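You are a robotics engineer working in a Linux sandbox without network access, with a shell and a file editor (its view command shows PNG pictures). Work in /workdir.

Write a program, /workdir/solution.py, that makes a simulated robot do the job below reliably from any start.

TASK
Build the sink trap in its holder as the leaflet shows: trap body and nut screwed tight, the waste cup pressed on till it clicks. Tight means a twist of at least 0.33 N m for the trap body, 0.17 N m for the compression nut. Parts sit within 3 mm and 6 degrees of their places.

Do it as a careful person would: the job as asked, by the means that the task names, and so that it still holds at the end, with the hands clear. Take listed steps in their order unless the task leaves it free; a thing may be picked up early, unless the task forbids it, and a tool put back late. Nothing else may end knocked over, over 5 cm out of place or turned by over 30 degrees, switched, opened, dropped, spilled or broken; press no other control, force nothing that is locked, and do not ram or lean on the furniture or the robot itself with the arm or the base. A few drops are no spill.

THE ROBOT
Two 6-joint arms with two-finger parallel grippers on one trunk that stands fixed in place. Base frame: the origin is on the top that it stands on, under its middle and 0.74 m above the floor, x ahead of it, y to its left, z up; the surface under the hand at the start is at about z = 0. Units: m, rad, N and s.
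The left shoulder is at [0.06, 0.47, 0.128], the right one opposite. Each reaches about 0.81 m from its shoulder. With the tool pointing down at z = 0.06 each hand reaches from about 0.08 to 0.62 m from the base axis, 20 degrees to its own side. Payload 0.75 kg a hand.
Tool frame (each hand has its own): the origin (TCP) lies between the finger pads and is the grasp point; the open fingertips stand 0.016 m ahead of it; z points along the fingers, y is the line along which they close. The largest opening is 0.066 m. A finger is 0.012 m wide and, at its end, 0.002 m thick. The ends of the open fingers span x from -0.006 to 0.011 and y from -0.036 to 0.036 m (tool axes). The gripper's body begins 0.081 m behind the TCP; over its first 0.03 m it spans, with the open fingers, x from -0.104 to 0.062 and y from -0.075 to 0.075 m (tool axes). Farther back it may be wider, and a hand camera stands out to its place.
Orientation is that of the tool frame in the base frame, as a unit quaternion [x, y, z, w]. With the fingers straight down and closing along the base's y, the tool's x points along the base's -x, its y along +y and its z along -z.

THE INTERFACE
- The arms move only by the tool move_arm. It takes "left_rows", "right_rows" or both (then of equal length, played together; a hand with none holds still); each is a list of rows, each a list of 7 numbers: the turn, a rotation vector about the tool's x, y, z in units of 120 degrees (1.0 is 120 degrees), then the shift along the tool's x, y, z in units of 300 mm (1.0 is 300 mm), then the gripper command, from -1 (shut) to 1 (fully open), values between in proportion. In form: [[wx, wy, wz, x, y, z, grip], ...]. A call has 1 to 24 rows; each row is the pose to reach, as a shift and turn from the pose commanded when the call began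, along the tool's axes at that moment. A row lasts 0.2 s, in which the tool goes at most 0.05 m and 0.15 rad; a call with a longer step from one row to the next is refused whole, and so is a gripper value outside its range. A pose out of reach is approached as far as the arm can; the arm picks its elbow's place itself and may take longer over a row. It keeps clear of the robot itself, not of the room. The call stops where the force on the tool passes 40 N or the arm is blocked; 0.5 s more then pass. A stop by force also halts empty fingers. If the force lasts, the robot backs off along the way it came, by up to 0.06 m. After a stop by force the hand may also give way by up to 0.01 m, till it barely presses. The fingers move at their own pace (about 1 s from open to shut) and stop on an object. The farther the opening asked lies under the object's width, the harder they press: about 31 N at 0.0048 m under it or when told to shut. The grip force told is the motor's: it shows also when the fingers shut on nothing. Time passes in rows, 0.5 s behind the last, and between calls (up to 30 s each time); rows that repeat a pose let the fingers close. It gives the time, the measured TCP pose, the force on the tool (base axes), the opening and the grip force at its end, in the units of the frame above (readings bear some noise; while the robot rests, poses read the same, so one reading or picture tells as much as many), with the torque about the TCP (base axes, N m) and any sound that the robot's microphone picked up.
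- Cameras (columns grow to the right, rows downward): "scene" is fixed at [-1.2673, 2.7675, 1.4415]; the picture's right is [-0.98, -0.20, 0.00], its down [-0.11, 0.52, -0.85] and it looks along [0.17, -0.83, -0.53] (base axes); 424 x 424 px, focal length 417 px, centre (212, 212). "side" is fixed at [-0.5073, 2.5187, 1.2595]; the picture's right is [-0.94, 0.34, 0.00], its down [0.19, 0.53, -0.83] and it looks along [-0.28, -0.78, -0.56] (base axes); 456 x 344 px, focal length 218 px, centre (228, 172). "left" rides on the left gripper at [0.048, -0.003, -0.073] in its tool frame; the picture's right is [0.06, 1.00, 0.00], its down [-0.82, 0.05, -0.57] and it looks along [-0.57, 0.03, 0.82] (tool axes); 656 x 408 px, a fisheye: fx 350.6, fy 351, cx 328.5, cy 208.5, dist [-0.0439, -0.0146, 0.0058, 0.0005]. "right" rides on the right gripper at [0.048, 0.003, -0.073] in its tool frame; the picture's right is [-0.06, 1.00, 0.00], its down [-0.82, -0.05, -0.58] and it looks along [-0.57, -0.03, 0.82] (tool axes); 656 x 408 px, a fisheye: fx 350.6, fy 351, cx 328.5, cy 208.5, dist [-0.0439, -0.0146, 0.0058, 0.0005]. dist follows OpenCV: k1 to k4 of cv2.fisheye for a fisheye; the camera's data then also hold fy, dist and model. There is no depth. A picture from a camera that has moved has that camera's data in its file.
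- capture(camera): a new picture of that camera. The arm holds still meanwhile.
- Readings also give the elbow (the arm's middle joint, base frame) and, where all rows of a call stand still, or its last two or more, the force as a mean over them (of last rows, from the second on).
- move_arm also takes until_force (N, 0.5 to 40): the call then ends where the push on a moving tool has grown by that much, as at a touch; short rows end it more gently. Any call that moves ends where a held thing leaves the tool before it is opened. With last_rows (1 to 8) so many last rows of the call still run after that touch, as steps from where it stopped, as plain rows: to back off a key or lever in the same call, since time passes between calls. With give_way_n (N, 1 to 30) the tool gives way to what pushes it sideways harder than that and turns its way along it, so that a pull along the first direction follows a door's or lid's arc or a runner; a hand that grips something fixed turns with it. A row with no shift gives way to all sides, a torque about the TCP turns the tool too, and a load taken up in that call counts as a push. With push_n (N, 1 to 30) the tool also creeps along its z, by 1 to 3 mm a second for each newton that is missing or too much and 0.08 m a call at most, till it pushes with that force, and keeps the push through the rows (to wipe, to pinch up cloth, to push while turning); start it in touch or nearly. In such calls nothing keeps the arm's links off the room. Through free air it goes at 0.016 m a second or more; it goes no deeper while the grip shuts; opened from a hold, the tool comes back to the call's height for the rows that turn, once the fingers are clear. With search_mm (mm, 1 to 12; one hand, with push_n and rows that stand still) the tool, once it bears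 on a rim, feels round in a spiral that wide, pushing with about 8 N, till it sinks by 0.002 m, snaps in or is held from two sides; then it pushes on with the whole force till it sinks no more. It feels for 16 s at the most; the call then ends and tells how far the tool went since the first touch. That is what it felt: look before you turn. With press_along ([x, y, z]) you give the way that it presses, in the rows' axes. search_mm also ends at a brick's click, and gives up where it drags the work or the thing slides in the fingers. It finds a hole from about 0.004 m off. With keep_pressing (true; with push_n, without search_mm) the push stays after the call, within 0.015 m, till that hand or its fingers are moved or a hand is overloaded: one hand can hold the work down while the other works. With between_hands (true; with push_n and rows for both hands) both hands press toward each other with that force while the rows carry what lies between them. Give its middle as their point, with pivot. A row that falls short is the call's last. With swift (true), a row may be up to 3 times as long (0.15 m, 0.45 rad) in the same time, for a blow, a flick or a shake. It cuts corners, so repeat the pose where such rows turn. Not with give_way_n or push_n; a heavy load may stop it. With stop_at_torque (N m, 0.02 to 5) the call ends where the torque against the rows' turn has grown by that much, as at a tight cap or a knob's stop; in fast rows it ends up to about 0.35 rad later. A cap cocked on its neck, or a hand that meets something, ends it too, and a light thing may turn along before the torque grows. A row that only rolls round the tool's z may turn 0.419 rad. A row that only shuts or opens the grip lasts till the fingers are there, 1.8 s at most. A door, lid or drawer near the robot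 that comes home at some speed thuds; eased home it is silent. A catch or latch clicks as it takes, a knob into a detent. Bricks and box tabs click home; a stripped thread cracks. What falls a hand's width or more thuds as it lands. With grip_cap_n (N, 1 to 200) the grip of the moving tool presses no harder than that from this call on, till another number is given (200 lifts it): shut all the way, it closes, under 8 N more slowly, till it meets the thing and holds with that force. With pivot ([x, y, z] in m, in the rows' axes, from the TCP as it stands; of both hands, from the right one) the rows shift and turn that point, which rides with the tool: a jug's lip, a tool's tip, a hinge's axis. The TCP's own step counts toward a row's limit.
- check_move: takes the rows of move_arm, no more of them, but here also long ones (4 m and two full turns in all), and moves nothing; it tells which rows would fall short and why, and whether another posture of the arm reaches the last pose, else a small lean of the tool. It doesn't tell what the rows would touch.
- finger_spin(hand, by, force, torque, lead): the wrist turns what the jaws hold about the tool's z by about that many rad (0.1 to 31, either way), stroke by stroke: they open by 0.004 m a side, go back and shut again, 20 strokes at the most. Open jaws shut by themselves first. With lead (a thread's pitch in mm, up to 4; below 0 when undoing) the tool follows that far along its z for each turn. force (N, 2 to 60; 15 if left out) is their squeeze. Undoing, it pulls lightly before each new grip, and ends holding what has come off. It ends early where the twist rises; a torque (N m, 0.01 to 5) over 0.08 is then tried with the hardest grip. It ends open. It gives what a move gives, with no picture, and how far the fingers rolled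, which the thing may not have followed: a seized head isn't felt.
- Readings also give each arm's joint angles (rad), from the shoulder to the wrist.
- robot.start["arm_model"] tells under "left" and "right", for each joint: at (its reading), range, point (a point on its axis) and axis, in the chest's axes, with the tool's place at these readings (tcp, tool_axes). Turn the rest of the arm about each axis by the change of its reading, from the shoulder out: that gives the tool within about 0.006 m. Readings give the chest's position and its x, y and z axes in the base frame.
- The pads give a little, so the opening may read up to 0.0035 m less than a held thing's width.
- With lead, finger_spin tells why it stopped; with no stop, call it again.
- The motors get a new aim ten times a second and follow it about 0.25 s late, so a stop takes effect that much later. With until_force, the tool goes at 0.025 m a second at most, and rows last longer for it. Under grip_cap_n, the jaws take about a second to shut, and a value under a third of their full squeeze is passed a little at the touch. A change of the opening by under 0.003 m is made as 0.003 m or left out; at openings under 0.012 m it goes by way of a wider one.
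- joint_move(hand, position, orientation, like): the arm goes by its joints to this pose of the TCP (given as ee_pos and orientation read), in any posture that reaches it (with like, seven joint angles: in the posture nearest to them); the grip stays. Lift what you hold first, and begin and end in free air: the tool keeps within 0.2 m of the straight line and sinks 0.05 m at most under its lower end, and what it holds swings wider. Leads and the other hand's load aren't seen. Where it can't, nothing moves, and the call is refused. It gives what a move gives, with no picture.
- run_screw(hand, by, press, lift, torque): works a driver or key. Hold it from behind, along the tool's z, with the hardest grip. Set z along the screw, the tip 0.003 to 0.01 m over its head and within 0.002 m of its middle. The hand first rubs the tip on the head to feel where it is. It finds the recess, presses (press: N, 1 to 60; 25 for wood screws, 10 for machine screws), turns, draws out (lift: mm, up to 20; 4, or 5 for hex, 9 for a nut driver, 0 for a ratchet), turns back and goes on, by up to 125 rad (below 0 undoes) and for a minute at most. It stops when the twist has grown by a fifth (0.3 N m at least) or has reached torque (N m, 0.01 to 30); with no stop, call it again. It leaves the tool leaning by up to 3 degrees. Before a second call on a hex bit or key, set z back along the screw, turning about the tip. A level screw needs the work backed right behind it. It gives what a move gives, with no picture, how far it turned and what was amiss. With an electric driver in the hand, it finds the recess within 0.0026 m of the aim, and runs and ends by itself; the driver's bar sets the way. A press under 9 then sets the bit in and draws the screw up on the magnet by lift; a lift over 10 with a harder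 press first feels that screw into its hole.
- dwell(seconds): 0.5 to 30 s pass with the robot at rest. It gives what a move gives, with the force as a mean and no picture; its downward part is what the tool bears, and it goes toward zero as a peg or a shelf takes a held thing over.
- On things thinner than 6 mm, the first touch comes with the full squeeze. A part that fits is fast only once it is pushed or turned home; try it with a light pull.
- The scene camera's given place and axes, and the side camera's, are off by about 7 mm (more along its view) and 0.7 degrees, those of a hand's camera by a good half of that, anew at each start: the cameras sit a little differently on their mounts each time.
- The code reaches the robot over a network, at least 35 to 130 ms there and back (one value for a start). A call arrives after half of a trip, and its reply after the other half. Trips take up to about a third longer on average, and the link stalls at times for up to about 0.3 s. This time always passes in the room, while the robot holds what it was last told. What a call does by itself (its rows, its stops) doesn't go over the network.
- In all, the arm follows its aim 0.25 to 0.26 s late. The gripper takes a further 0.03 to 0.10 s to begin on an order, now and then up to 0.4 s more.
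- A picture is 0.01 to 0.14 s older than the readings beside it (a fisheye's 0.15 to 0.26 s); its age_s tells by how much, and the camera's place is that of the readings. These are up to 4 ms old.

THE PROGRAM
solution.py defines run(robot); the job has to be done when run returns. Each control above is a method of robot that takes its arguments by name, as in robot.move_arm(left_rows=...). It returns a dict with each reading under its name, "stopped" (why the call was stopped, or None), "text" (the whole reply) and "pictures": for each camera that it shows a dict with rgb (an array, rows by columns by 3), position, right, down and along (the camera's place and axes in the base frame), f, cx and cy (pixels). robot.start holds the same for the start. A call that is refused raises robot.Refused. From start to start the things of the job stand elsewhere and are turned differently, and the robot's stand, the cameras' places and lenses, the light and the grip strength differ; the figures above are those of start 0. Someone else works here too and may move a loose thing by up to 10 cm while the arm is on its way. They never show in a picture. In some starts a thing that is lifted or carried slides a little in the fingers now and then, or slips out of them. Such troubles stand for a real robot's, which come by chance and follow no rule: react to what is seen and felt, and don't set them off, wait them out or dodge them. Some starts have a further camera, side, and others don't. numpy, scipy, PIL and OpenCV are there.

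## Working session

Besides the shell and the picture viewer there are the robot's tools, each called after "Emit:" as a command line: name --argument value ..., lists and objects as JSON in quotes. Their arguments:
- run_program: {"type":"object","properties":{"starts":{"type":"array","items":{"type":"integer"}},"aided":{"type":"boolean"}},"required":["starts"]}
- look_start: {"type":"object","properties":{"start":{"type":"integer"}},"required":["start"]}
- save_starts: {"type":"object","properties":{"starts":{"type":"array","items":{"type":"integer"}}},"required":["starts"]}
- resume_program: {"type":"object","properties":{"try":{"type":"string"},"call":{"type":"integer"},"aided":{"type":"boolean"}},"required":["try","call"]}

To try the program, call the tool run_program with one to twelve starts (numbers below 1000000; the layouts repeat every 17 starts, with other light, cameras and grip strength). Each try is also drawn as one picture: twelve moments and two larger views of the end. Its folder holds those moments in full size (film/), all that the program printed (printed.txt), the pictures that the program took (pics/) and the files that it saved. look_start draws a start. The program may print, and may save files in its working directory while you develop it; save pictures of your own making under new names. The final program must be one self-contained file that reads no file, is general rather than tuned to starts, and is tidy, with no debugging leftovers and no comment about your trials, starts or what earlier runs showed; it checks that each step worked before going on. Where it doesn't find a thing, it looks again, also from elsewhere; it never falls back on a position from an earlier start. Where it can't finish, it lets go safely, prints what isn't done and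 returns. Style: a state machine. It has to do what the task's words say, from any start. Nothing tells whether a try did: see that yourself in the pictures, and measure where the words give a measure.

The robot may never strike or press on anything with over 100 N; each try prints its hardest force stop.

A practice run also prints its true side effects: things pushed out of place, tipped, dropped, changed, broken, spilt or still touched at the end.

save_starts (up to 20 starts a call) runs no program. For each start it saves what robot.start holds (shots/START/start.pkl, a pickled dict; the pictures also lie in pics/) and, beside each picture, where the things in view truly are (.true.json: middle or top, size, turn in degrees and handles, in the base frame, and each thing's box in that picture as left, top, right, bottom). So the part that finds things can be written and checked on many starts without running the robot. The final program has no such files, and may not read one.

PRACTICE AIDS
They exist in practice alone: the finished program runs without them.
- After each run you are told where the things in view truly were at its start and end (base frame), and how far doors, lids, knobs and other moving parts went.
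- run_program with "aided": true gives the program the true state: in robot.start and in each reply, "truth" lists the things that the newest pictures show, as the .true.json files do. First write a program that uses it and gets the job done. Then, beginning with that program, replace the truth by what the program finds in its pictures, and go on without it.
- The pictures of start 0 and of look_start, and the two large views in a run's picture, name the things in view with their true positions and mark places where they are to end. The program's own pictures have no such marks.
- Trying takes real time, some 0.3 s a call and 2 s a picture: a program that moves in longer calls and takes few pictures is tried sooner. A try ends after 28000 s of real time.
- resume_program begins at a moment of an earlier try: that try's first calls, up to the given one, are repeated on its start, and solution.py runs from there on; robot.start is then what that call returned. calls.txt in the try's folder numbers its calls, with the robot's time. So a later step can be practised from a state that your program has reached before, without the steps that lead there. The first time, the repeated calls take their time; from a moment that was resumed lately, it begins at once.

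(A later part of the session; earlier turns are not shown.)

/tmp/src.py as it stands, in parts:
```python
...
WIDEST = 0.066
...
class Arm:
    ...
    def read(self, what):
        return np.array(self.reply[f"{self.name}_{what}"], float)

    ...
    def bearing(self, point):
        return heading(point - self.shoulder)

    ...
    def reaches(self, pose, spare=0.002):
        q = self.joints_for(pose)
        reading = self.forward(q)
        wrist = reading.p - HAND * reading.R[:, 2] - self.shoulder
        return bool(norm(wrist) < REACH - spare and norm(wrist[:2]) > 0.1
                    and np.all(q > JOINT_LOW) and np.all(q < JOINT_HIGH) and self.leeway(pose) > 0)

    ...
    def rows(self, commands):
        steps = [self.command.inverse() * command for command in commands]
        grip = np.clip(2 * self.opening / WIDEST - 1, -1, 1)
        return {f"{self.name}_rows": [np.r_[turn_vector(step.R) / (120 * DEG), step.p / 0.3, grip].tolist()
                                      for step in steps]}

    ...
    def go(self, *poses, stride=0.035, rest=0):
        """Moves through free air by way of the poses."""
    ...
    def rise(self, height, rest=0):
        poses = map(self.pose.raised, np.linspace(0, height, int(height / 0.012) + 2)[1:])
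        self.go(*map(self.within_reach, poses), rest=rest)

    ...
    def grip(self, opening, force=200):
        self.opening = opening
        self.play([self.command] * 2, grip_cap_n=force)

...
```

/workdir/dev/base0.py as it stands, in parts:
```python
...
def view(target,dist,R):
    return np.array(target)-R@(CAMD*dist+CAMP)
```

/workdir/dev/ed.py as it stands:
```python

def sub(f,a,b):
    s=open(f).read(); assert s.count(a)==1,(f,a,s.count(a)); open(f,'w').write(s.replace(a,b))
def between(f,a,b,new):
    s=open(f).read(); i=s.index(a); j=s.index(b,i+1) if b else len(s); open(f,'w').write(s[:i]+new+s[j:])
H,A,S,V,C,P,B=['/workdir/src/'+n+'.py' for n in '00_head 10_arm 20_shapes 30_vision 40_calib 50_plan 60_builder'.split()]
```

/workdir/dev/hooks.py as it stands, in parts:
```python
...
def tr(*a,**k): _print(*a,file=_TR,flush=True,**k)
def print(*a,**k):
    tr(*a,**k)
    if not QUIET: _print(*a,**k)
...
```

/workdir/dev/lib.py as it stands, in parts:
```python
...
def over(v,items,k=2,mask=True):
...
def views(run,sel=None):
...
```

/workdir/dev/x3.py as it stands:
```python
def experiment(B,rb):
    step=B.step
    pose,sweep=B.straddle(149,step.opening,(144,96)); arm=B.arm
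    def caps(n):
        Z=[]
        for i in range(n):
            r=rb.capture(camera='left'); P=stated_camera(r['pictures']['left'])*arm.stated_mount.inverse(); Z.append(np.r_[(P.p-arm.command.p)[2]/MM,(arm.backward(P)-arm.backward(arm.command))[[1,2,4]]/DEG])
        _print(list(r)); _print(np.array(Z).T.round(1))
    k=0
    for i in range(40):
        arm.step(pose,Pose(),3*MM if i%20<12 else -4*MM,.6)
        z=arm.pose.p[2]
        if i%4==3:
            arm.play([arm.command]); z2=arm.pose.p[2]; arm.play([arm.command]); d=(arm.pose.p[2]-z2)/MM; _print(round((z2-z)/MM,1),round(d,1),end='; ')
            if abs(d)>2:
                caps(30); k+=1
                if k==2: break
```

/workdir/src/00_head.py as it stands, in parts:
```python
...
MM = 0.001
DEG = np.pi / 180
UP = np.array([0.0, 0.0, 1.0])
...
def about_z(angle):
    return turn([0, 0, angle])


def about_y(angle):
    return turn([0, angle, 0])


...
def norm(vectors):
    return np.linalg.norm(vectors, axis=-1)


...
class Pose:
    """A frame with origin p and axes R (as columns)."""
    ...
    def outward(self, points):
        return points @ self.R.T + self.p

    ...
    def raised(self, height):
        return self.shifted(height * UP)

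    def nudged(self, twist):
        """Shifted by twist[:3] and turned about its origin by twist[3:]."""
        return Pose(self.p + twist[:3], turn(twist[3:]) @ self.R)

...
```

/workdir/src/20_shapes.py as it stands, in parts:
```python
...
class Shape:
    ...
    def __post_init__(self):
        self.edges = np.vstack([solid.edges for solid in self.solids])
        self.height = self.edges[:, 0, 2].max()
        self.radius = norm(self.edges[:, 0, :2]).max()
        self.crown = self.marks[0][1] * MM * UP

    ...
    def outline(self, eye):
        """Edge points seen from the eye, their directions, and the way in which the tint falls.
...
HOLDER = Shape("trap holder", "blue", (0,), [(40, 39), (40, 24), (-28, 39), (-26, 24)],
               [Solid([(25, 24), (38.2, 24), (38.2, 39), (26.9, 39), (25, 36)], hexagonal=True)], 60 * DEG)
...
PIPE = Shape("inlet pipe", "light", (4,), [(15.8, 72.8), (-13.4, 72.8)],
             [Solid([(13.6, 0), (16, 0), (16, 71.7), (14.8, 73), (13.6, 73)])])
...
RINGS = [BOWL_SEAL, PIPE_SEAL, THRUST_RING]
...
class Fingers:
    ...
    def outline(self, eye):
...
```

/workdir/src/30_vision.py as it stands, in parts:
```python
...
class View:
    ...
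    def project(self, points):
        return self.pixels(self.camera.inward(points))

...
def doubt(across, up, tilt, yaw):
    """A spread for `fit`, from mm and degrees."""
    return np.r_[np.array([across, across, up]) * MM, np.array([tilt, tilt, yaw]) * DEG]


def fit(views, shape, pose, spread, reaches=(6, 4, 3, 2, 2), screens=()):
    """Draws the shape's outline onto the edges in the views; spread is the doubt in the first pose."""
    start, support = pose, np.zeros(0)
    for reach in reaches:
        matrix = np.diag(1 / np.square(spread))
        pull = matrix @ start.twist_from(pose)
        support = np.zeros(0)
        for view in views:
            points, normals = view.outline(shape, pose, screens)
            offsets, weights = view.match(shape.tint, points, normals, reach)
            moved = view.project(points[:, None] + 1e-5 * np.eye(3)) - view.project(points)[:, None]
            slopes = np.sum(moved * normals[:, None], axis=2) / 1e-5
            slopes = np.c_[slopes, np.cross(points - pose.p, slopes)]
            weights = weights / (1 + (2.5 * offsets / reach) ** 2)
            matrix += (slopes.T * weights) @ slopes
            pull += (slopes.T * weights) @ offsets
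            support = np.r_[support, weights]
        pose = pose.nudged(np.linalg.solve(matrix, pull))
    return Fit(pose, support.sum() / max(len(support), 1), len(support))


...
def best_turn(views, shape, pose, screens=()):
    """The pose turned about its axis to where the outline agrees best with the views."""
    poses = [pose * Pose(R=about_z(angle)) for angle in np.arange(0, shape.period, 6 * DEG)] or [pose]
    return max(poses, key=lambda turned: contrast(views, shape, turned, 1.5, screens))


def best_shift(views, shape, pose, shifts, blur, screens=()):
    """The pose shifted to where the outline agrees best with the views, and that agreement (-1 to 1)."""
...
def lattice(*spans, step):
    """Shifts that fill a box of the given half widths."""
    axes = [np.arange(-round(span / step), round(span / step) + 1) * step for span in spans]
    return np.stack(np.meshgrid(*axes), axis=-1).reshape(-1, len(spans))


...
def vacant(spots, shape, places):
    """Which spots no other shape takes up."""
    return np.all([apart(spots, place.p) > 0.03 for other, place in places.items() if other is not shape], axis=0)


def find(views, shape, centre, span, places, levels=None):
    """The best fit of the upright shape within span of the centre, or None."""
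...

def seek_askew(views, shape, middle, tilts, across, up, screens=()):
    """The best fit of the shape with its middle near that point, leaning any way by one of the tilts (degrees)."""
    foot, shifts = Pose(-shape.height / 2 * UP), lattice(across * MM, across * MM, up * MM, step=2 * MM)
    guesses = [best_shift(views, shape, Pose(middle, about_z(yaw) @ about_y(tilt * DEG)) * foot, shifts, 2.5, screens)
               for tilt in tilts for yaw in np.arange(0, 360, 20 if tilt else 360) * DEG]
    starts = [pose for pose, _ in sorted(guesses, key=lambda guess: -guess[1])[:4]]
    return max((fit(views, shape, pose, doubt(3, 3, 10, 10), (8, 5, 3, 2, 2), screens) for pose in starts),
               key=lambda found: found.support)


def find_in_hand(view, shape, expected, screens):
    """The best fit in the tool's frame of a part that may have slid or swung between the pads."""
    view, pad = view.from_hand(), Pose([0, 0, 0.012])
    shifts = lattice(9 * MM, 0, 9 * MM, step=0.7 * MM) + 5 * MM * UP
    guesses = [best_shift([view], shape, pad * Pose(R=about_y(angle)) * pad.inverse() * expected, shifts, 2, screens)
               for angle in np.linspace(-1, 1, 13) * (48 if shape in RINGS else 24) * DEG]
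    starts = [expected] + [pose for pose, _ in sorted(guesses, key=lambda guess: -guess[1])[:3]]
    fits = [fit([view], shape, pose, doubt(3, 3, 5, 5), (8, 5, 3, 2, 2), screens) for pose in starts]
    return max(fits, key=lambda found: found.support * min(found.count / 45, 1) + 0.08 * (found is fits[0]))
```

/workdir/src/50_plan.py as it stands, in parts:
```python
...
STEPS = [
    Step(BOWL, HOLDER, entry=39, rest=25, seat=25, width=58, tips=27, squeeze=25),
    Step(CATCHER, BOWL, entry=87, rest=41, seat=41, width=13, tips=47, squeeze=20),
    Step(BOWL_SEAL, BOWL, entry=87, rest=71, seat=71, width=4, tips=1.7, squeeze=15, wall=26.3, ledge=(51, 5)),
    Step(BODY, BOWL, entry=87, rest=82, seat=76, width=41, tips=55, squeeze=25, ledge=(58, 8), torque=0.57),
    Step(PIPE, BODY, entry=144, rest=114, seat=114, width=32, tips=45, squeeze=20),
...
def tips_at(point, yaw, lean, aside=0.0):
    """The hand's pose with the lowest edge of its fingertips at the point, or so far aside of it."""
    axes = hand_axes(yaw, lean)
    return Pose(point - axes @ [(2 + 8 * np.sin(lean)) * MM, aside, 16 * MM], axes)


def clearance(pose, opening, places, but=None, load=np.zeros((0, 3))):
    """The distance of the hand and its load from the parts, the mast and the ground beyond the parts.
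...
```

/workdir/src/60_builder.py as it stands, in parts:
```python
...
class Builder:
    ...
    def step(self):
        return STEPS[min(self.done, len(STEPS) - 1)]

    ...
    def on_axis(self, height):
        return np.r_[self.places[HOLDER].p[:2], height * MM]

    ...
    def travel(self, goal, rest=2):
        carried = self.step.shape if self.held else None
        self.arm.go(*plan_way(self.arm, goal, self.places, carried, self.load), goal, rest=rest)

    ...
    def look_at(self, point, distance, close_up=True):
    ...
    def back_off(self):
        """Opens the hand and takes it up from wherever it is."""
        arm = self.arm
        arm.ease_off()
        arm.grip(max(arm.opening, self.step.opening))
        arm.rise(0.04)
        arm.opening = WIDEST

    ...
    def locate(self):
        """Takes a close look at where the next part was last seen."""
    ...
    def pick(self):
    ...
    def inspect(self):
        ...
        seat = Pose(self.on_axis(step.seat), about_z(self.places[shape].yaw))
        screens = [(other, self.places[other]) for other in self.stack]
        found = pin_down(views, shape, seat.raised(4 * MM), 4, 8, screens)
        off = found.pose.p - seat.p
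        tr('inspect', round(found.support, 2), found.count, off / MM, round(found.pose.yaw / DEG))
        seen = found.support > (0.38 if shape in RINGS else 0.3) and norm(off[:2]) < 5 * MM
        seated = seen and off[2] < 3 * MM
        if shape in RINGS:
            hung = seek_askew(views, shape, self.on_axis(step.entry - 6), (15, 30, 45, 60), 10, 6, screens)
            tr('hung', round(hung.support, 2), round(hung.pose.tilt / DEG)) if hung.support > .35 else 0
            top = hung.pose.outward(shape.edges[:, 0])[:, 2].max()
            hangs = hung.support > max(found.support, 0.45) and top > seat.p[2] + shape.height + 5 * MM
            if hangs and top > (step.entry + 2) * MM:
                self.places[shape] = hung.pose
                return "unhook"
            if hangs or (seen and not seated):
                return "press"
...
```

Emit:
resume_program --try "054_start168" --call 116 --aided true

```text
start 168: the program ran to its end; ended at 219 s after 52 calls; force stops 0; side effects: none; picture: runs/058_start168/film.png
truly, at the start (base frame, m): trap holder middle [0.384, 0.018, 0.02], turned 17.0 degrees; trap bowl middle [0.418, 0.346, 0.035], turned -87.0 degrees; sediment catcher middle [0.424, 0.226, 0.034], turned -87.0 degrees; bowl seal middle [0.339, 0.222, 0.015], turned -87.0 degrees; inlet pipe middle [0.435, -0.2, 0.041], turned -90.0 degrees; pipe seal middle [0.35, -0.2, 0.016], turned -90.0 degrees; thrust ring middle [0.27, -0.2, 0.015], turned -90.0 degrees; strainer basket middle [0.357, -0.31, 0.02], turned -90.0 degrees; trap body middle [0.329, 0.348, 0.038], turned -125.0 degrees; compression nut middle [0.181, -0.355, 0.014], turned 67.0 degrees; waste cup middle [0.435, -0.31, 0.024], turned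 -90.0 degrees; black parts tray middle [0.355, -0.265, 0.008], turned -90.0 degrees; grey parts tray middle [0.346, 0.282, 0.008], turned -87.0 degrees; sink trap leaflet middle [0.65, -0.034, 0.133], turned -95.0 degrees; yellow t-shirt middle [0.448, -0.575, 0.036], its own corners (two of the hem, then the upper outer ends) [[0.413, -0.519, 0.006], [0.427, -0.559, 0.006], [0.398, -0.654, 0.009], [0.541, -0.538, 0.005]], the middle of its top edge [0.494, -0.655, 0.013], 25% lying open; washing basket middle [0.46, -0.568, 0.038], turned -180.0 degrees
truly, at the end (base frame, m): trap holder middle [0.307, 0.021, 0.02], turned 17.0 degrees; trap bowl middle [0.306, 0.021, 0.056], turned -163.0 degrees; sediment catcher middle [0.424, 0.226, 0.034], turned -87.0 degrees; inlet pipe middle [0.435, -0.2, 0.041], turned -90.0 degrees; pipe seal middle [0.35, -0.2, 0.016], turned -90.0 degrees; thrust ring middle [0.27, -0.2, 0.015], turned -90.0 degrees; strainer basket middle [0.357, -0.31, 0.02], turned -90.0 degrees; trap body middle [0.329, 0.348, 0.038], turned -125.0 degrees; compression nut middle [0.181, -0.355, 0.014], turned 67.0 degrees; waste cup middle [0.435, -0.31, 0.024], turned -90.0 degrees; black parts tray middle [0.355, -0.265, 0.008], turned -90.0 degrees; grey parts tray middle [0.346, 0.282, 0.008], turned -87.0 degrees; yellow t-shirt middle [0.448, -0.575, 0.036], its own corners (two of the hem, then the upper outer ends) [[0.413, -0.519, 0.006], [0.427, -0.559, 0.006], [0.398, -0.654, 0.009], [0.541, -0.538, 0.005]], the middle of its top edge [0.494, -0.655, 0.013], 25% lying open; washing basket middle [0.46, -0.568, 0.038], turned -180.0 degrees; sink trap leaflet middle [0.65, -0.034, 0.133], turned -95.0 degrees; mailer front wall middle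 [0.265, 0.01, -0.281], turned to 0.0 degrees (shut 90.0, open 0.0)
truly, parts that move: mailer front wall turns from 90 (shut) to 0 (open) degrees: 0 at the start, 0 to 0 on the way, 0 at the end
END 0fetch 168
```

```bash
cd /workdir; cat > dev/x2.py <<'EOF'
def experiment(B,rb):
    rng=np.random.default_rng(rb.n+int(1000*B.home[0]))
    for st in STEPS: st.onto=HOLDER
    for k in (3,0,1,2,4,8,7,9,5,6):
        B.done=k; B.visits.clear(); B.held=None
        try:
            if B.locate()!='pick': tr('skip',k); continue
            B.pick(); a=B.arm; p=a.pose
            side=rng.uniform(-.02,.02,2); tilt=about_z(rng.uniform(0,7))@[rng.uniform(5,30)*DEG,0,0]
            g=p.nudged(np.r_[side,.03,tilt])
            if not a.reaches(g): g=p.nudged(np.r_[side,.03,-tilt])
            a.go(g); at=(a.pose*B.held).p*[1,1,0]; B.held=None
            a.grip(WIDEST); a.rise(.05,rest=5); B.places[B.step.shape]=Pose(at)
            tr('dropped',k,at/MM); B.look_at(at,.25)
            t=[t for t in rb.truth if t['name']==B.step.shape.name]
            if t: B.places[B.step.shape]=Pose(np.r_[t[0]['centre'][:2],0]); _print(k,((t[0]['centre'][:2]-at[:2])/MM).round(),t[0]['foot_top_z'],t[0]['tilt'],end='; ')
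        except Setback as e:
            tr('setback',e); B.held=None; B.back_off()
EOF
ls runs/054_start153/ck | sort -n | head -3 | tr '\n' ' '; ./mk.py from=054_start153:0locate exp=dev/x2.py
```

```text
0_0survey.pkl 46_0locate.pkl 55_0pick.pkl resume /workdir/runs/054_start153/ck/46_0locate.pkl
```

Emit:
resume_program --try "054_start153" --call 46 --aided true

```text
start 153: the program ran to its end; ended at 470 s after 346 calls; force stops 0; side effects: none; picture: runs/059_start153/film.png
truly, at the start (base frame, m): trap holder middle [0.346, 0.06, 0.02], turned 132.0 degrees; trap bowl middle [0.364, 0.399, 0.035], turned -82.0 degrees; sediment catcher middle [0.382, 0.281, 0.034], turned -82.0 degrees; bowl seal middle [0.298, 0.268, 0.015], turned -82.0 degrees; inlet pipe middle [0.385, -0.15, 0.041], turned -90.0 degrees; pipe seal middle [0.3, -0.15, 0.016], turned -90.0 degrees; thrust ring middle [0.22, -0.15, 0.015], turned -90.0 degrees; strainer basket middle [0.307, -0.26, 0.02], turned -90.0 degrees; trap body middle [0.249, 0.405, 0.038], turned 146.0 degrees; compression nut middle [0.23, -0.26, 0.018], turned -90.0 degrees; waste cup middle [0.385, -0.26, 0.024], turned -90.0 degrees; black parts tray middle [0.305, -0.215, 0.008], turned -90.0 degrees; grey parts tray middle [0.299, 0.329, 0.008], turned -82.0 degrees; sink trap leaflet middle [0.598, 0.106, 0.133], turned -94.0 degrees
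truly, at the end (base frame, m): trap holder middle [0.346, 0.06, 0.02], turned 132.0 degrees; trap bowl middle [0.346, 0.375, 0.035], turned -82.0 degrees; sediment catcher middle [0.364, 0.29, 0.034], turned -78.0 degrees; bowl seal middle [0.271, 0.265, 0.012], turned -87.0 degrees; inlet pipe middle [0.33, -0.186, 0.02], turned -34.0 degrees; pipe seal middle [0.304, -0.165, 0.027], turned -95.0 degrees; thrust ring middle [0.22, -0.158, 0.014], turned -84.0 degrees; strainer basket middle [0.308, -0.269, 0.02], turned -88.0 degrees; trap body middle [0.253, 0.397, 0.038], turned 145.0 degrees; compression nut middle [0.204, -0.292, 0.018], turned -90.0 degrees; waste cup middle [0.369, -0.263, 0.024], turned -88.0 degrees; black parts tray middle [0.305, -0.215, 0.008], turned -90.0 degrees; grey parts tray middle [0.299, 0.329, 0.008], turned -82.0 degrees; yellow t-shirt middle [0.398, -0.526, 0.036], its own corners (two of the hem, then the upper outer ends) [[0.362, -0.47, 0.006], [0.377, -0.509, 0.006], [0.348, -0.604, 0.009], [0.491, -0.488, 0.005]], the middle of its top edge [0.443, -0.605, 0.013], 25% lying open; washing basket middle [0.41, -0.518, 0.038], turned 180.0 degrees; label feeder middle [0.256, -0.29, -0.245], turned -90.0 degrees
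truly, parts that move: mailer front wall turns from 90 (shut) to 0 (open) degrees: 0 at the start, 0 to 0 on the way, 0 at the end
3 [-15.   1.] [0.004, 0.072] 0; 0 [-12.   1.] [0.004, 0.066] 0; 1 [-9.  3.] [0.004, 0.063] 0; 2 [-20.  -6.] [0.003, 0.021] 12; 4 [-26. -46.] [-0.001, 0.04] 91; 8 [ 0. 10.] [0.004, 0.043] 0; 7 [-7. -5.] [0.004, 0.032] 0; 9 [-6. -0.] [0.004, 0.035] 0; 5 [-12.  -4.] [0.009, 0.044] 34; 6 [-8.  2.] [0.003, 0.024] 21; END 6pick 392
```

```bash
cd /workdir; python3 - <<'EOF'
s=open('dev/x2.py').read()
a=s.index("            side=rng"); b=s.index("at=(a.pose")
s=s[:a]+'''            for _ in range(200):
                pt=np.r_[p.p[:2]+rng.uniform(-.03,.03,2),rng.uniform(.08,.13)]; g=tips_at(pt,a.bearing(pt)+rng.uniform(-2,2),rng.choice([-1,1])*rng.uniform(55,75)*DEG)
                if a.reaches(g,.01) and a.reaches(g.raised(.05)) and clearance(g,WIDEST,B.places,B.step.shape)>.015: break
            else: g=p.raised(.03)
            B.travel(g); '''+s[b:]
open('dev/x3.py','w').write(s)
EOF
./mk.py from=054_start158:0locate exp=dev/x3.py
```

```text
resume /workdir/runs/054_start158/ck/46_0locate.pkl
```

Emit:
resume_program --try "054_start158" --call 46 --aided true

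```text
start 158: the program ran to its end; ended at 492 s after 328 calls; force stops 0; side effects: none; picture: runs/060_start158/film.png
truly, at the start (base frame, m): trap holder middle [0.339, 0.054, 0.02], turned 135.0 degrees; trap bowl middle [0.376, 0.389, 0.035], turned -87.0 degrees; sediment catcher middle [0.383, 0.269, 0.034], turned -87.0 degrees; bowl seal middle [0.298, 0.264, 0.015], turned -87.0 degrees; inlet pipe middle [0.388, -0.149, 0.041], turned -87.0 degrees; pipe seal middle [0.303, -0.154, 0.016], turned -87.0 degrees; thrust ring middle [0.223, -0.159, 0.015], turned -87.0 degrees; strainer basket middle [0.317, -0.264, 0.02], turned -87.0 degrees; trap body middle [0.268, 0.367, 0.038], turned -149.0 degrees; compression nut middle [0.158, -0.254, 0.014], turned -154.0 degrees; waste cup middle [0.395, -0.259, 0.024], turned -87.0 degrees; black parts tray middle [0.312, -0.219, 0.008], turned -87.0 degrees; grey parts tray middle [0.304, 0.325, 0.008], turned -87.0 degrees; sink trap leaflet middle [0.584, 0.141, 0.133], turned -86.0 degrees
truly, at the end (base frame, m): trap holder middle [0.339, 0.054, 0.02], turned 135.0 degrees; trap bowl middle [0.399, 0.432, 0.035], turned -129.0 degrees; sediment catcher middle [0.466, 0.372, 0.015], turned 41.0 degrees; bowl seal middle [0.296, 0.23, 0.009], turned 170.0 degrees; inlet pipe middle [0.378, -0.174, 0.02], turned -174.0 degrees; pipe seal middle [0.315, -0.168, 0.014], turned -142.0 degrees; thrust ring middle [0.205, -0.125, 0.009], turned 14.0 degrees; strainer basket middle [0.317, -0.246, 0.02], turned -26.0 degrees; trap body middle [0.303, 0.382, 0.029], turned -50.0 degrees; compression nut middle [0.172, -0.299, 0.02], turned 151.0 degrees; waste cup middle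 [0.393, -0.289, 0.031], turned 92.0 degrees; black parts tray middle [0.312, -0.219, 0.008], turned -87.0 degrees; grey parts tray middle [0.304, 0.325, 0.008], turned -87.0 degrees; yellow t-shirt middle [0.398, -0.525, 0.036], its own corners (two of the hem, then the upper outer ends) [[0.363, -0.469, 0.006], [0.377, -0.509, 0.006], [0.348, -0.604, 0.009], [0.491, -0.488, 0.005]], the middle of its top edge [0.444, -0.605, 0.013], 25% lying open; washing basket middle [0.41, -0.518, 0.038], turned -180.0 degrees; sink trap leaflet middle [0.584, 0.141, 0.133], turned -86.0 degrees
3 [59. 30.] [-0.011, 0.069] 97; 0 [32. 47.] [-0.003, 0.073] 79; 1 [25. 66.] [-0.015, 0.045] 107; 2 [ -9. -18.] [0.003, 0.015] 6; 4 [-49.  -5.] [-0.001, 0.04] 91; 8 [-38. -43.] [-0.011, 0.074] 62; 7 [ 12. -16.] [-0.002, 0.042] 14; 9 [10. 12.] [0.004, 0.035] 0; 6 [10. 39.] [0.003, 0.015] 172; END 6pick 374
```

```bash
cd /workdir/dev; cat > d0.py <<'EOF'
from lib import *
def drops(run):
    V=views(run); out=[]
    for k in dict.fromkeys(v.B.done for v in V):
        vs=[v for v in V if v.B.done==k and v.tag.endswith('pick')][2:]
        if vs: out.append((STEPS[k].shape,vs))
    return out
if __name__=='__main__':
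    D=drops('060')+[d for d in drops('059') if d[0] in RINGS+[PIPE]]
    ims=[d[1][0].picture['rgb'][60:330,190:470] for d in D]; ims+=[0*ims[0]]*(15-len(ims))
    cv2.imwrite('/tmp/a.png',np.vstack([np.hstack(ims[i:i+5]) for i in(0,5,10)])[...,::-1])
EOF
python3 d0.py
```

```text
(no output)
```

View /tmp/a.png

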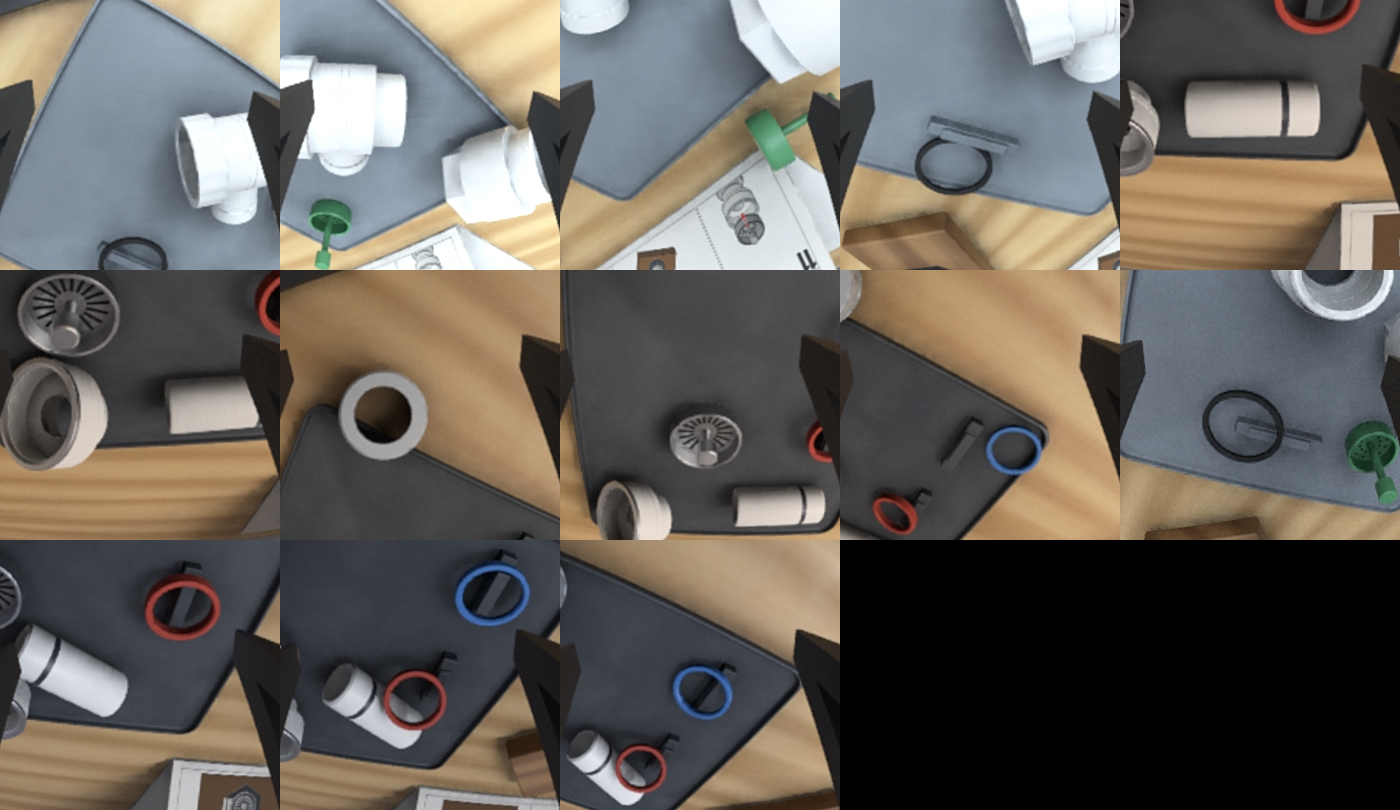

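```bash
cd /workdir/dev; cat > e2.py <<'EOF'
from ed import *
sub(V,'''        points, normals = view.outline(shape, pose, screens)
        for batch in''','''        points, normals = (rows[::max(int(blur) - 1, 1)] for rows in view.outline(shape, pose, screens))
        for batch in''')
between(V,'''def seek_askew(''','''def find_in_hand(''','''def leading(guesses, count):
    return [pose for pose, _ in sorted(guesses, key=lambda guess: -guess[1])[:count]]


def slants(shape, middle, tilts):
    """Poses with the shape's middle at that point, leaning all ways by each of the tilts (degrees)."""
    return [Pose(middle, about_z(yaw) @ about_y(tilt * DEG)) * Pose(-shape.middle)
            for tilt in tilts for yaw in np.arange(0, 360, 20) * DEG]


def fit_askew(views, shape, starts, screens=()):
    return max((fit(views, shape, pose, doubt(3, 3, 10, 10), (8, 5, 3, 2, 2), screens) for pose in starts),
               key=lambda found: found.support)


def find_hanging(views, shape, middle, screens):
    """The best fit of a ring that hangs askew with its middle near that point."""
    shifts = lattice(10 * MM, 10 * MM, 6 * MM, step=2 * MM)
    guesses = [best_shift(views, shape, pose, shifts, 2.5, screens) for pose in slants(shape, middle, (15, 30, 45, 60))]
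    return fit_askew(views, shape, leading(guesses, 4), screens)


def find_fallen(views, shape, centre, span, places):
    """The best fit within span of the centre of a part that lies on its side or is propped up on something."""
    shifts, guesses = lattice(span, span, 0, step=5 * MM), []
    shifts = shifts[vacant(centre + shifts, shape, places)]
    for pose in slants(shape, centre, (10, 30) if shape in RINGS else (12, 65, 85, 100)):
        lowest = pose.outward(shape.solids[0].edges[:, 0])[:, 2].min()
        guesses.append(best_shift(views, shape, pose.raised(4 * MM - lowest), shifts, 4))
    starts = [best_shift(views, shape, pose, lattice(*[6 * MM] * 3, step=2 * MM), 2.5)[0] for pose in leading(guesses, 8)]
    found = fit_askew(views, shape, starts)
    return fit_askew(views, shape, [best_turn(views, shape, found.pose)])


''')
sub(V,'''[pose for pose, _ in sorted(guesses, key=lambda guess: -guess[1])[:3]]''','leading(guesses, 3)')
sub(S,'''        self.crown =''','''        self.middle = self.height / 2 * UP
        self.crown =''')
sub(B,'seek_askew(views, shape, self.on_axis(step.entry - 6), (15, 30, 45, 60), 10, 6, screens)','find_hanging(views, shape, self.on_axis(step.entry - 6), screens)')
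EOF
python3 e2.py; cat > d1.py <<'EOF'
from d0 import *
np.set_printoptions(precision=2,suppress=True,linewidth=200)
D=drops('060')+drops('059'); ims=[]
for sh,vs in D:
    B=vs[0].B; t=vs[-1].T.get(sh.name) or vs[0].T[sh.name]; c=B.places[sh].p
    for v in vs: v.close_up=False
    u=find(vs,sh,c,.13,B.places,(0,4,12)); t0=time.time()
    f=find_fallen(vs,sh,c,.13,B.places)
    print('%-16s'%sh.name,len(vs),'true tilt',t['tilt'],'up',u and round(u.support,2),'fallen %.2f'%f.support,f.count,'tilt %.0f'%(f.pose.tilt/DEG),((f.pose.outward(sh.middle)-t['centre'])/MM).round(),'%.0fs'%(time.time()-t0))
    if t['tilt']>3:
        im=over(vs[0],[(sh,f.pose)],k=2,mask=False); x,y=(vs[0].project(np.array(t['centre']))*2).astype(int); im=cv2.copyMakeBorder(im,150,150,150,150,0); ims.append(im[y:y+300,x:x+300])
ims+=[0*ims[0]]*(15-len(ims)); cv2.imwrite('/tmp/a.png',np.vstack([np.hstack(ims[i:i+5]) for i in(0,5,10)])[...,::-1])
EOF
python3 d1.py
```

```text
trap body        2 true tilt 97 up None fallen 0.47 545 tilt 96 [-6.  6.  2.] 6s
trap bowl        2 true tilt 79 up None fallen 0.46 369 tilt 79 [ 0. -1. -1.] 5s
sediment catcher 2 true tilt 107 up None fallen 0.67 146 tilt 107 [ 0. -1. -1.] 2s
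bowl seal        2 true tilt 6 up 0.49 fallen 0.77 271 tilt 5 [-1. -1. -0.] 2s
inlet pipe       2 true tilt 91 up None fallen 0.64 201 tilt 88 [-1. -2. -1.] 3s
waste cup        2 true tilt 62 up None fallen 0.27 388 tilt 59 [-0. -2. -1.] 4s
compression nut  2 true tilt 14 up 0.53 fallen 0.76 235 tilt 11 [-1. -1. -3.] 3s
strainer basket  2 true tilt 0 up 0.42 fallen 0.34 171 tilt 98 [ 84. -31.   9.] 3s
thrust ring      2 true tilt 172 up 0.56 fallen 0.67 185 tilt 6 [-2. -1.  1.] 1s
trap body        2 true tilt 0 up 0.52 fallen 0.32 646 tilt 4 [17. -8.  0.] 6s
trap bowl        2 true tilt 0 up 0.66 fallen 0.21 397 tilt 83 [27. -6. -3.] 5s
sediment catcher 2 true tilt 0 up 0.54 fallen 0.52 173 tilt 1 [ 8. -2. -0.] 2s
bowl seal        2 true tilt 12 up 0.43 fallen 0.87 272 tilt 12 [ 8. -2. -1.] 2s
inlet pipe       2 true tilt 91 up None fallen 0.64 205 tilt 90 [ 4. -3. -1.] 3s
waste cup        2 true tilt 0 up 0.52 fallen 0.53 398 tilt 0 [ 4. -3. -1.] 4s
compression nut  2 true tilt 0 up 0.72 fallen 0.59 303 tilt 8 [ 5. -0. -3.] 3s
strainer basket  2 true tilt 0 up 0.45 fallen 0.18 273 tilt 87 [28. 83.  6.] 3s
pipe seal        2 true tilt 34 up None fallen 0.70 193 tilt 35 [ 5. -2. -1.] 1s
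thrust ring      2 true tilt 21 up None fallen 0.67 190 tilt 21 [ 5. -1. -1.] 1s
```

View /tmp/a.png

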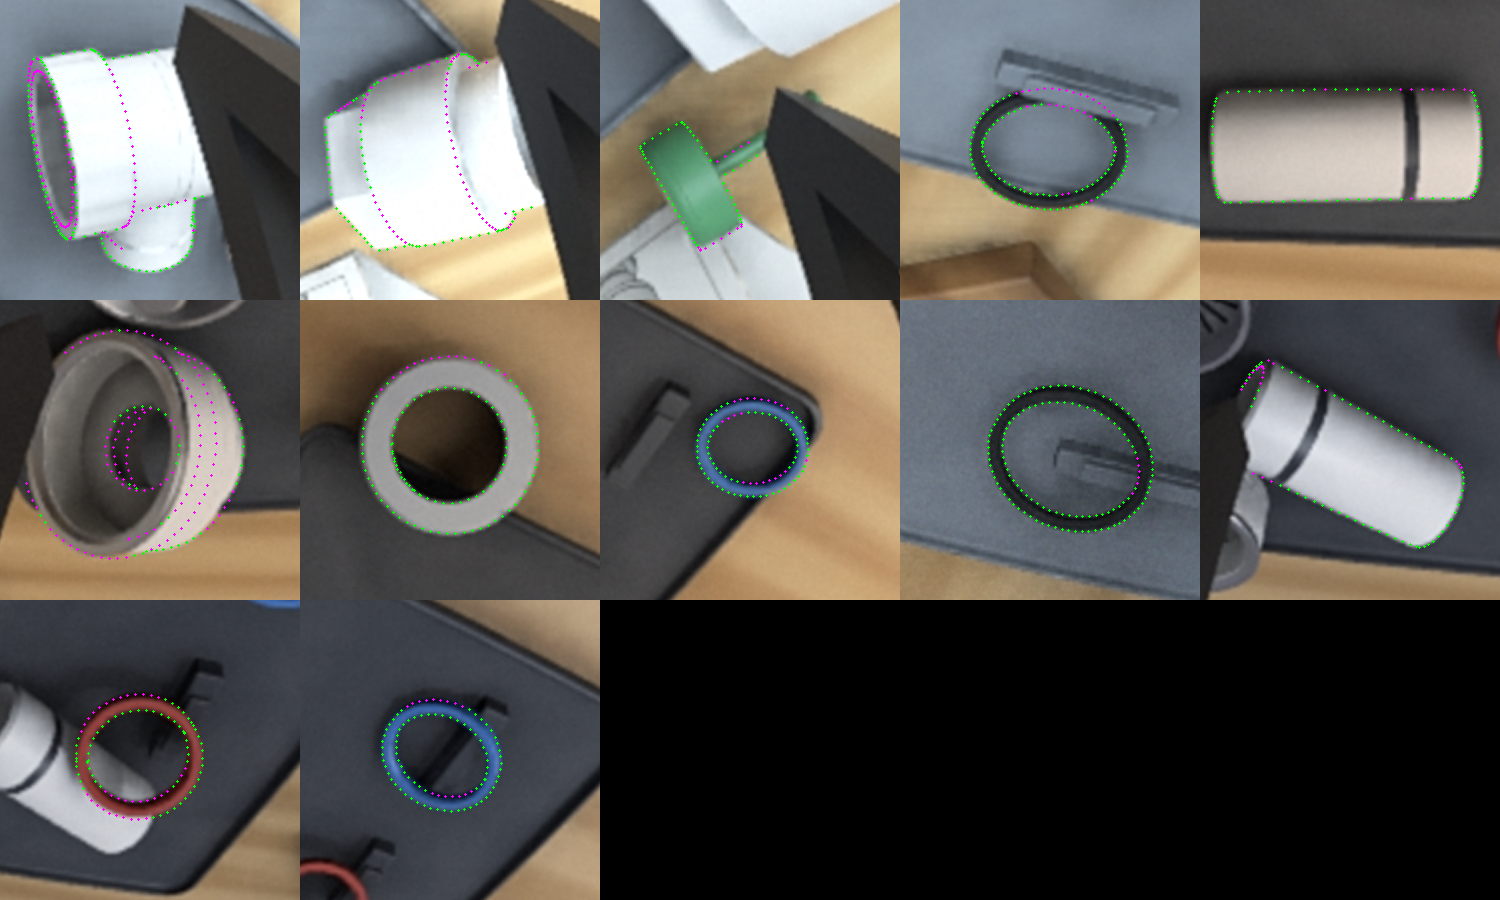

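```bash
cd /workdir/dev; cat > d2.py <<'EOF'
from d0 import *
D=drops('060')+drops('059')
for sh,vs in D:
    B=vs[0].B; t=vs[-1].T.get(sh.name) or vs[0].T[sh.name]; c=B.places[sh].p
    u=find(vs,sh,c,.13,B.places,(0,4,12))
    f=find_fallen(vs,sh,c,.13,B.places)
    P=dict(B.places); 
    for k,d in enumerate(((0,0),(.025,0),(-.025,0),(0,.025),(0,-.025))): P[k]=Pose(np.add(t['centre'],d+(0,)))
    g=find_fallen(vs,sh,c,.13,P)
    print('%-16s'%sh.name,'tilt',t['tilt'],'up',u and round(u.support,2),'fallen %.2f'%f.support,f.count,'tilt %.0f'%(f.pose.tilt/DEG),((f.pose.outward(sh.middle)-t['centre'])/MM).round(),'absent %.2f'%g.support,g.count,round(norm(g.pose.outward(sh.middle)-t['centre'])/MM))
EOF
python3 d2.py
```

```text
trap body        tilt 97 up None fallen 0.50 545 tilt 96 [-6.  6.  2.] absent 0.18 334 156
trap bowl        tilt 79 up None fallen 0.53 369 tilt 79 [ 1. -1. -1.] absent 0.27 350 146
sediment catcher tilt 107 up None fallen 0.67 146 tilt 107 [ 0. -1. -1.] absent 0.30 140 36
bowl seal        tilt 6 up 0.49 fallen 0.77 271 tilt 5 [-1. -1. -0.] absent 0.32 95 133
inlet pipe       tilt 91 up None fallen 0.66 201 tilt 88 [-1. -2. -1.] absent 0.45 179 196
waste cup        tilt 62 up None fallen 0.45 394 tilt 62 [-2. -2. -0.] absent 0.32 311 229
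compression nut  tilt 14 up 0.52 fallen 0.74 235 tilt 11 [-1. -1. -3.] absent 0.57 200 111
strainer basket  tilt 0 up 0.47 fallen 0.28 365 tilt 15 [75. 99. -1.] absent 0.28 365 124
thrust ring      tilt 172 up 0.56 fallen 0.67 185 tilt 6 [-2. -1.  1.] absent 0.50 103 160
trap body        tilt 0 up 0.55 fallen 0.36 647 tilt 5 [18. -8.  0.] absent 0.21 537 77
trap bowl        tilt 0 up 0.67 fallen 0.70 385 tilt 1 [ 9. -3. -0.] absent 0.26 303 117
sediment catcher tilt 0 up 0.54 fallen 0.52 173 tilt 1 [ 8. -2. -0.] absent 0.18 172 45
bowl seal        tilt 12 up 0.43 fallen 0.87 272 tilt 12 [ 8. -2. -1.] absent 0.22 227 142
inlet pipe       tilt 91 up None fallen 0.70 203 tilt 90 [ 4. -3. -1.] absent 0.32 218 218
waste cup        tilt 0 up 0.56 fallen 0.56 399 tilt 0 [ 4. -3. -1.] absent 0.24 275 174
compression nut  tilt 0 up 0.71 fallen 0.60 310 tilt 4 [ 5. -1. -3.] absent 0.41 241 168
strainer basket  tilt 0 up 0.51 fallen 0.31 168 tilt 84 [21. 99.  8.] absent 0.31 168 101
pipe seal        tilt 34 up None fallen 0.70 193 tilt 35 [ 5. -2. -1.] absent 0.22 96 137
thrust ring      tilt 21 up None fallen 0.67 190 tilt 21 [ 5. -1. -1.] absent 0.48 112 164
```

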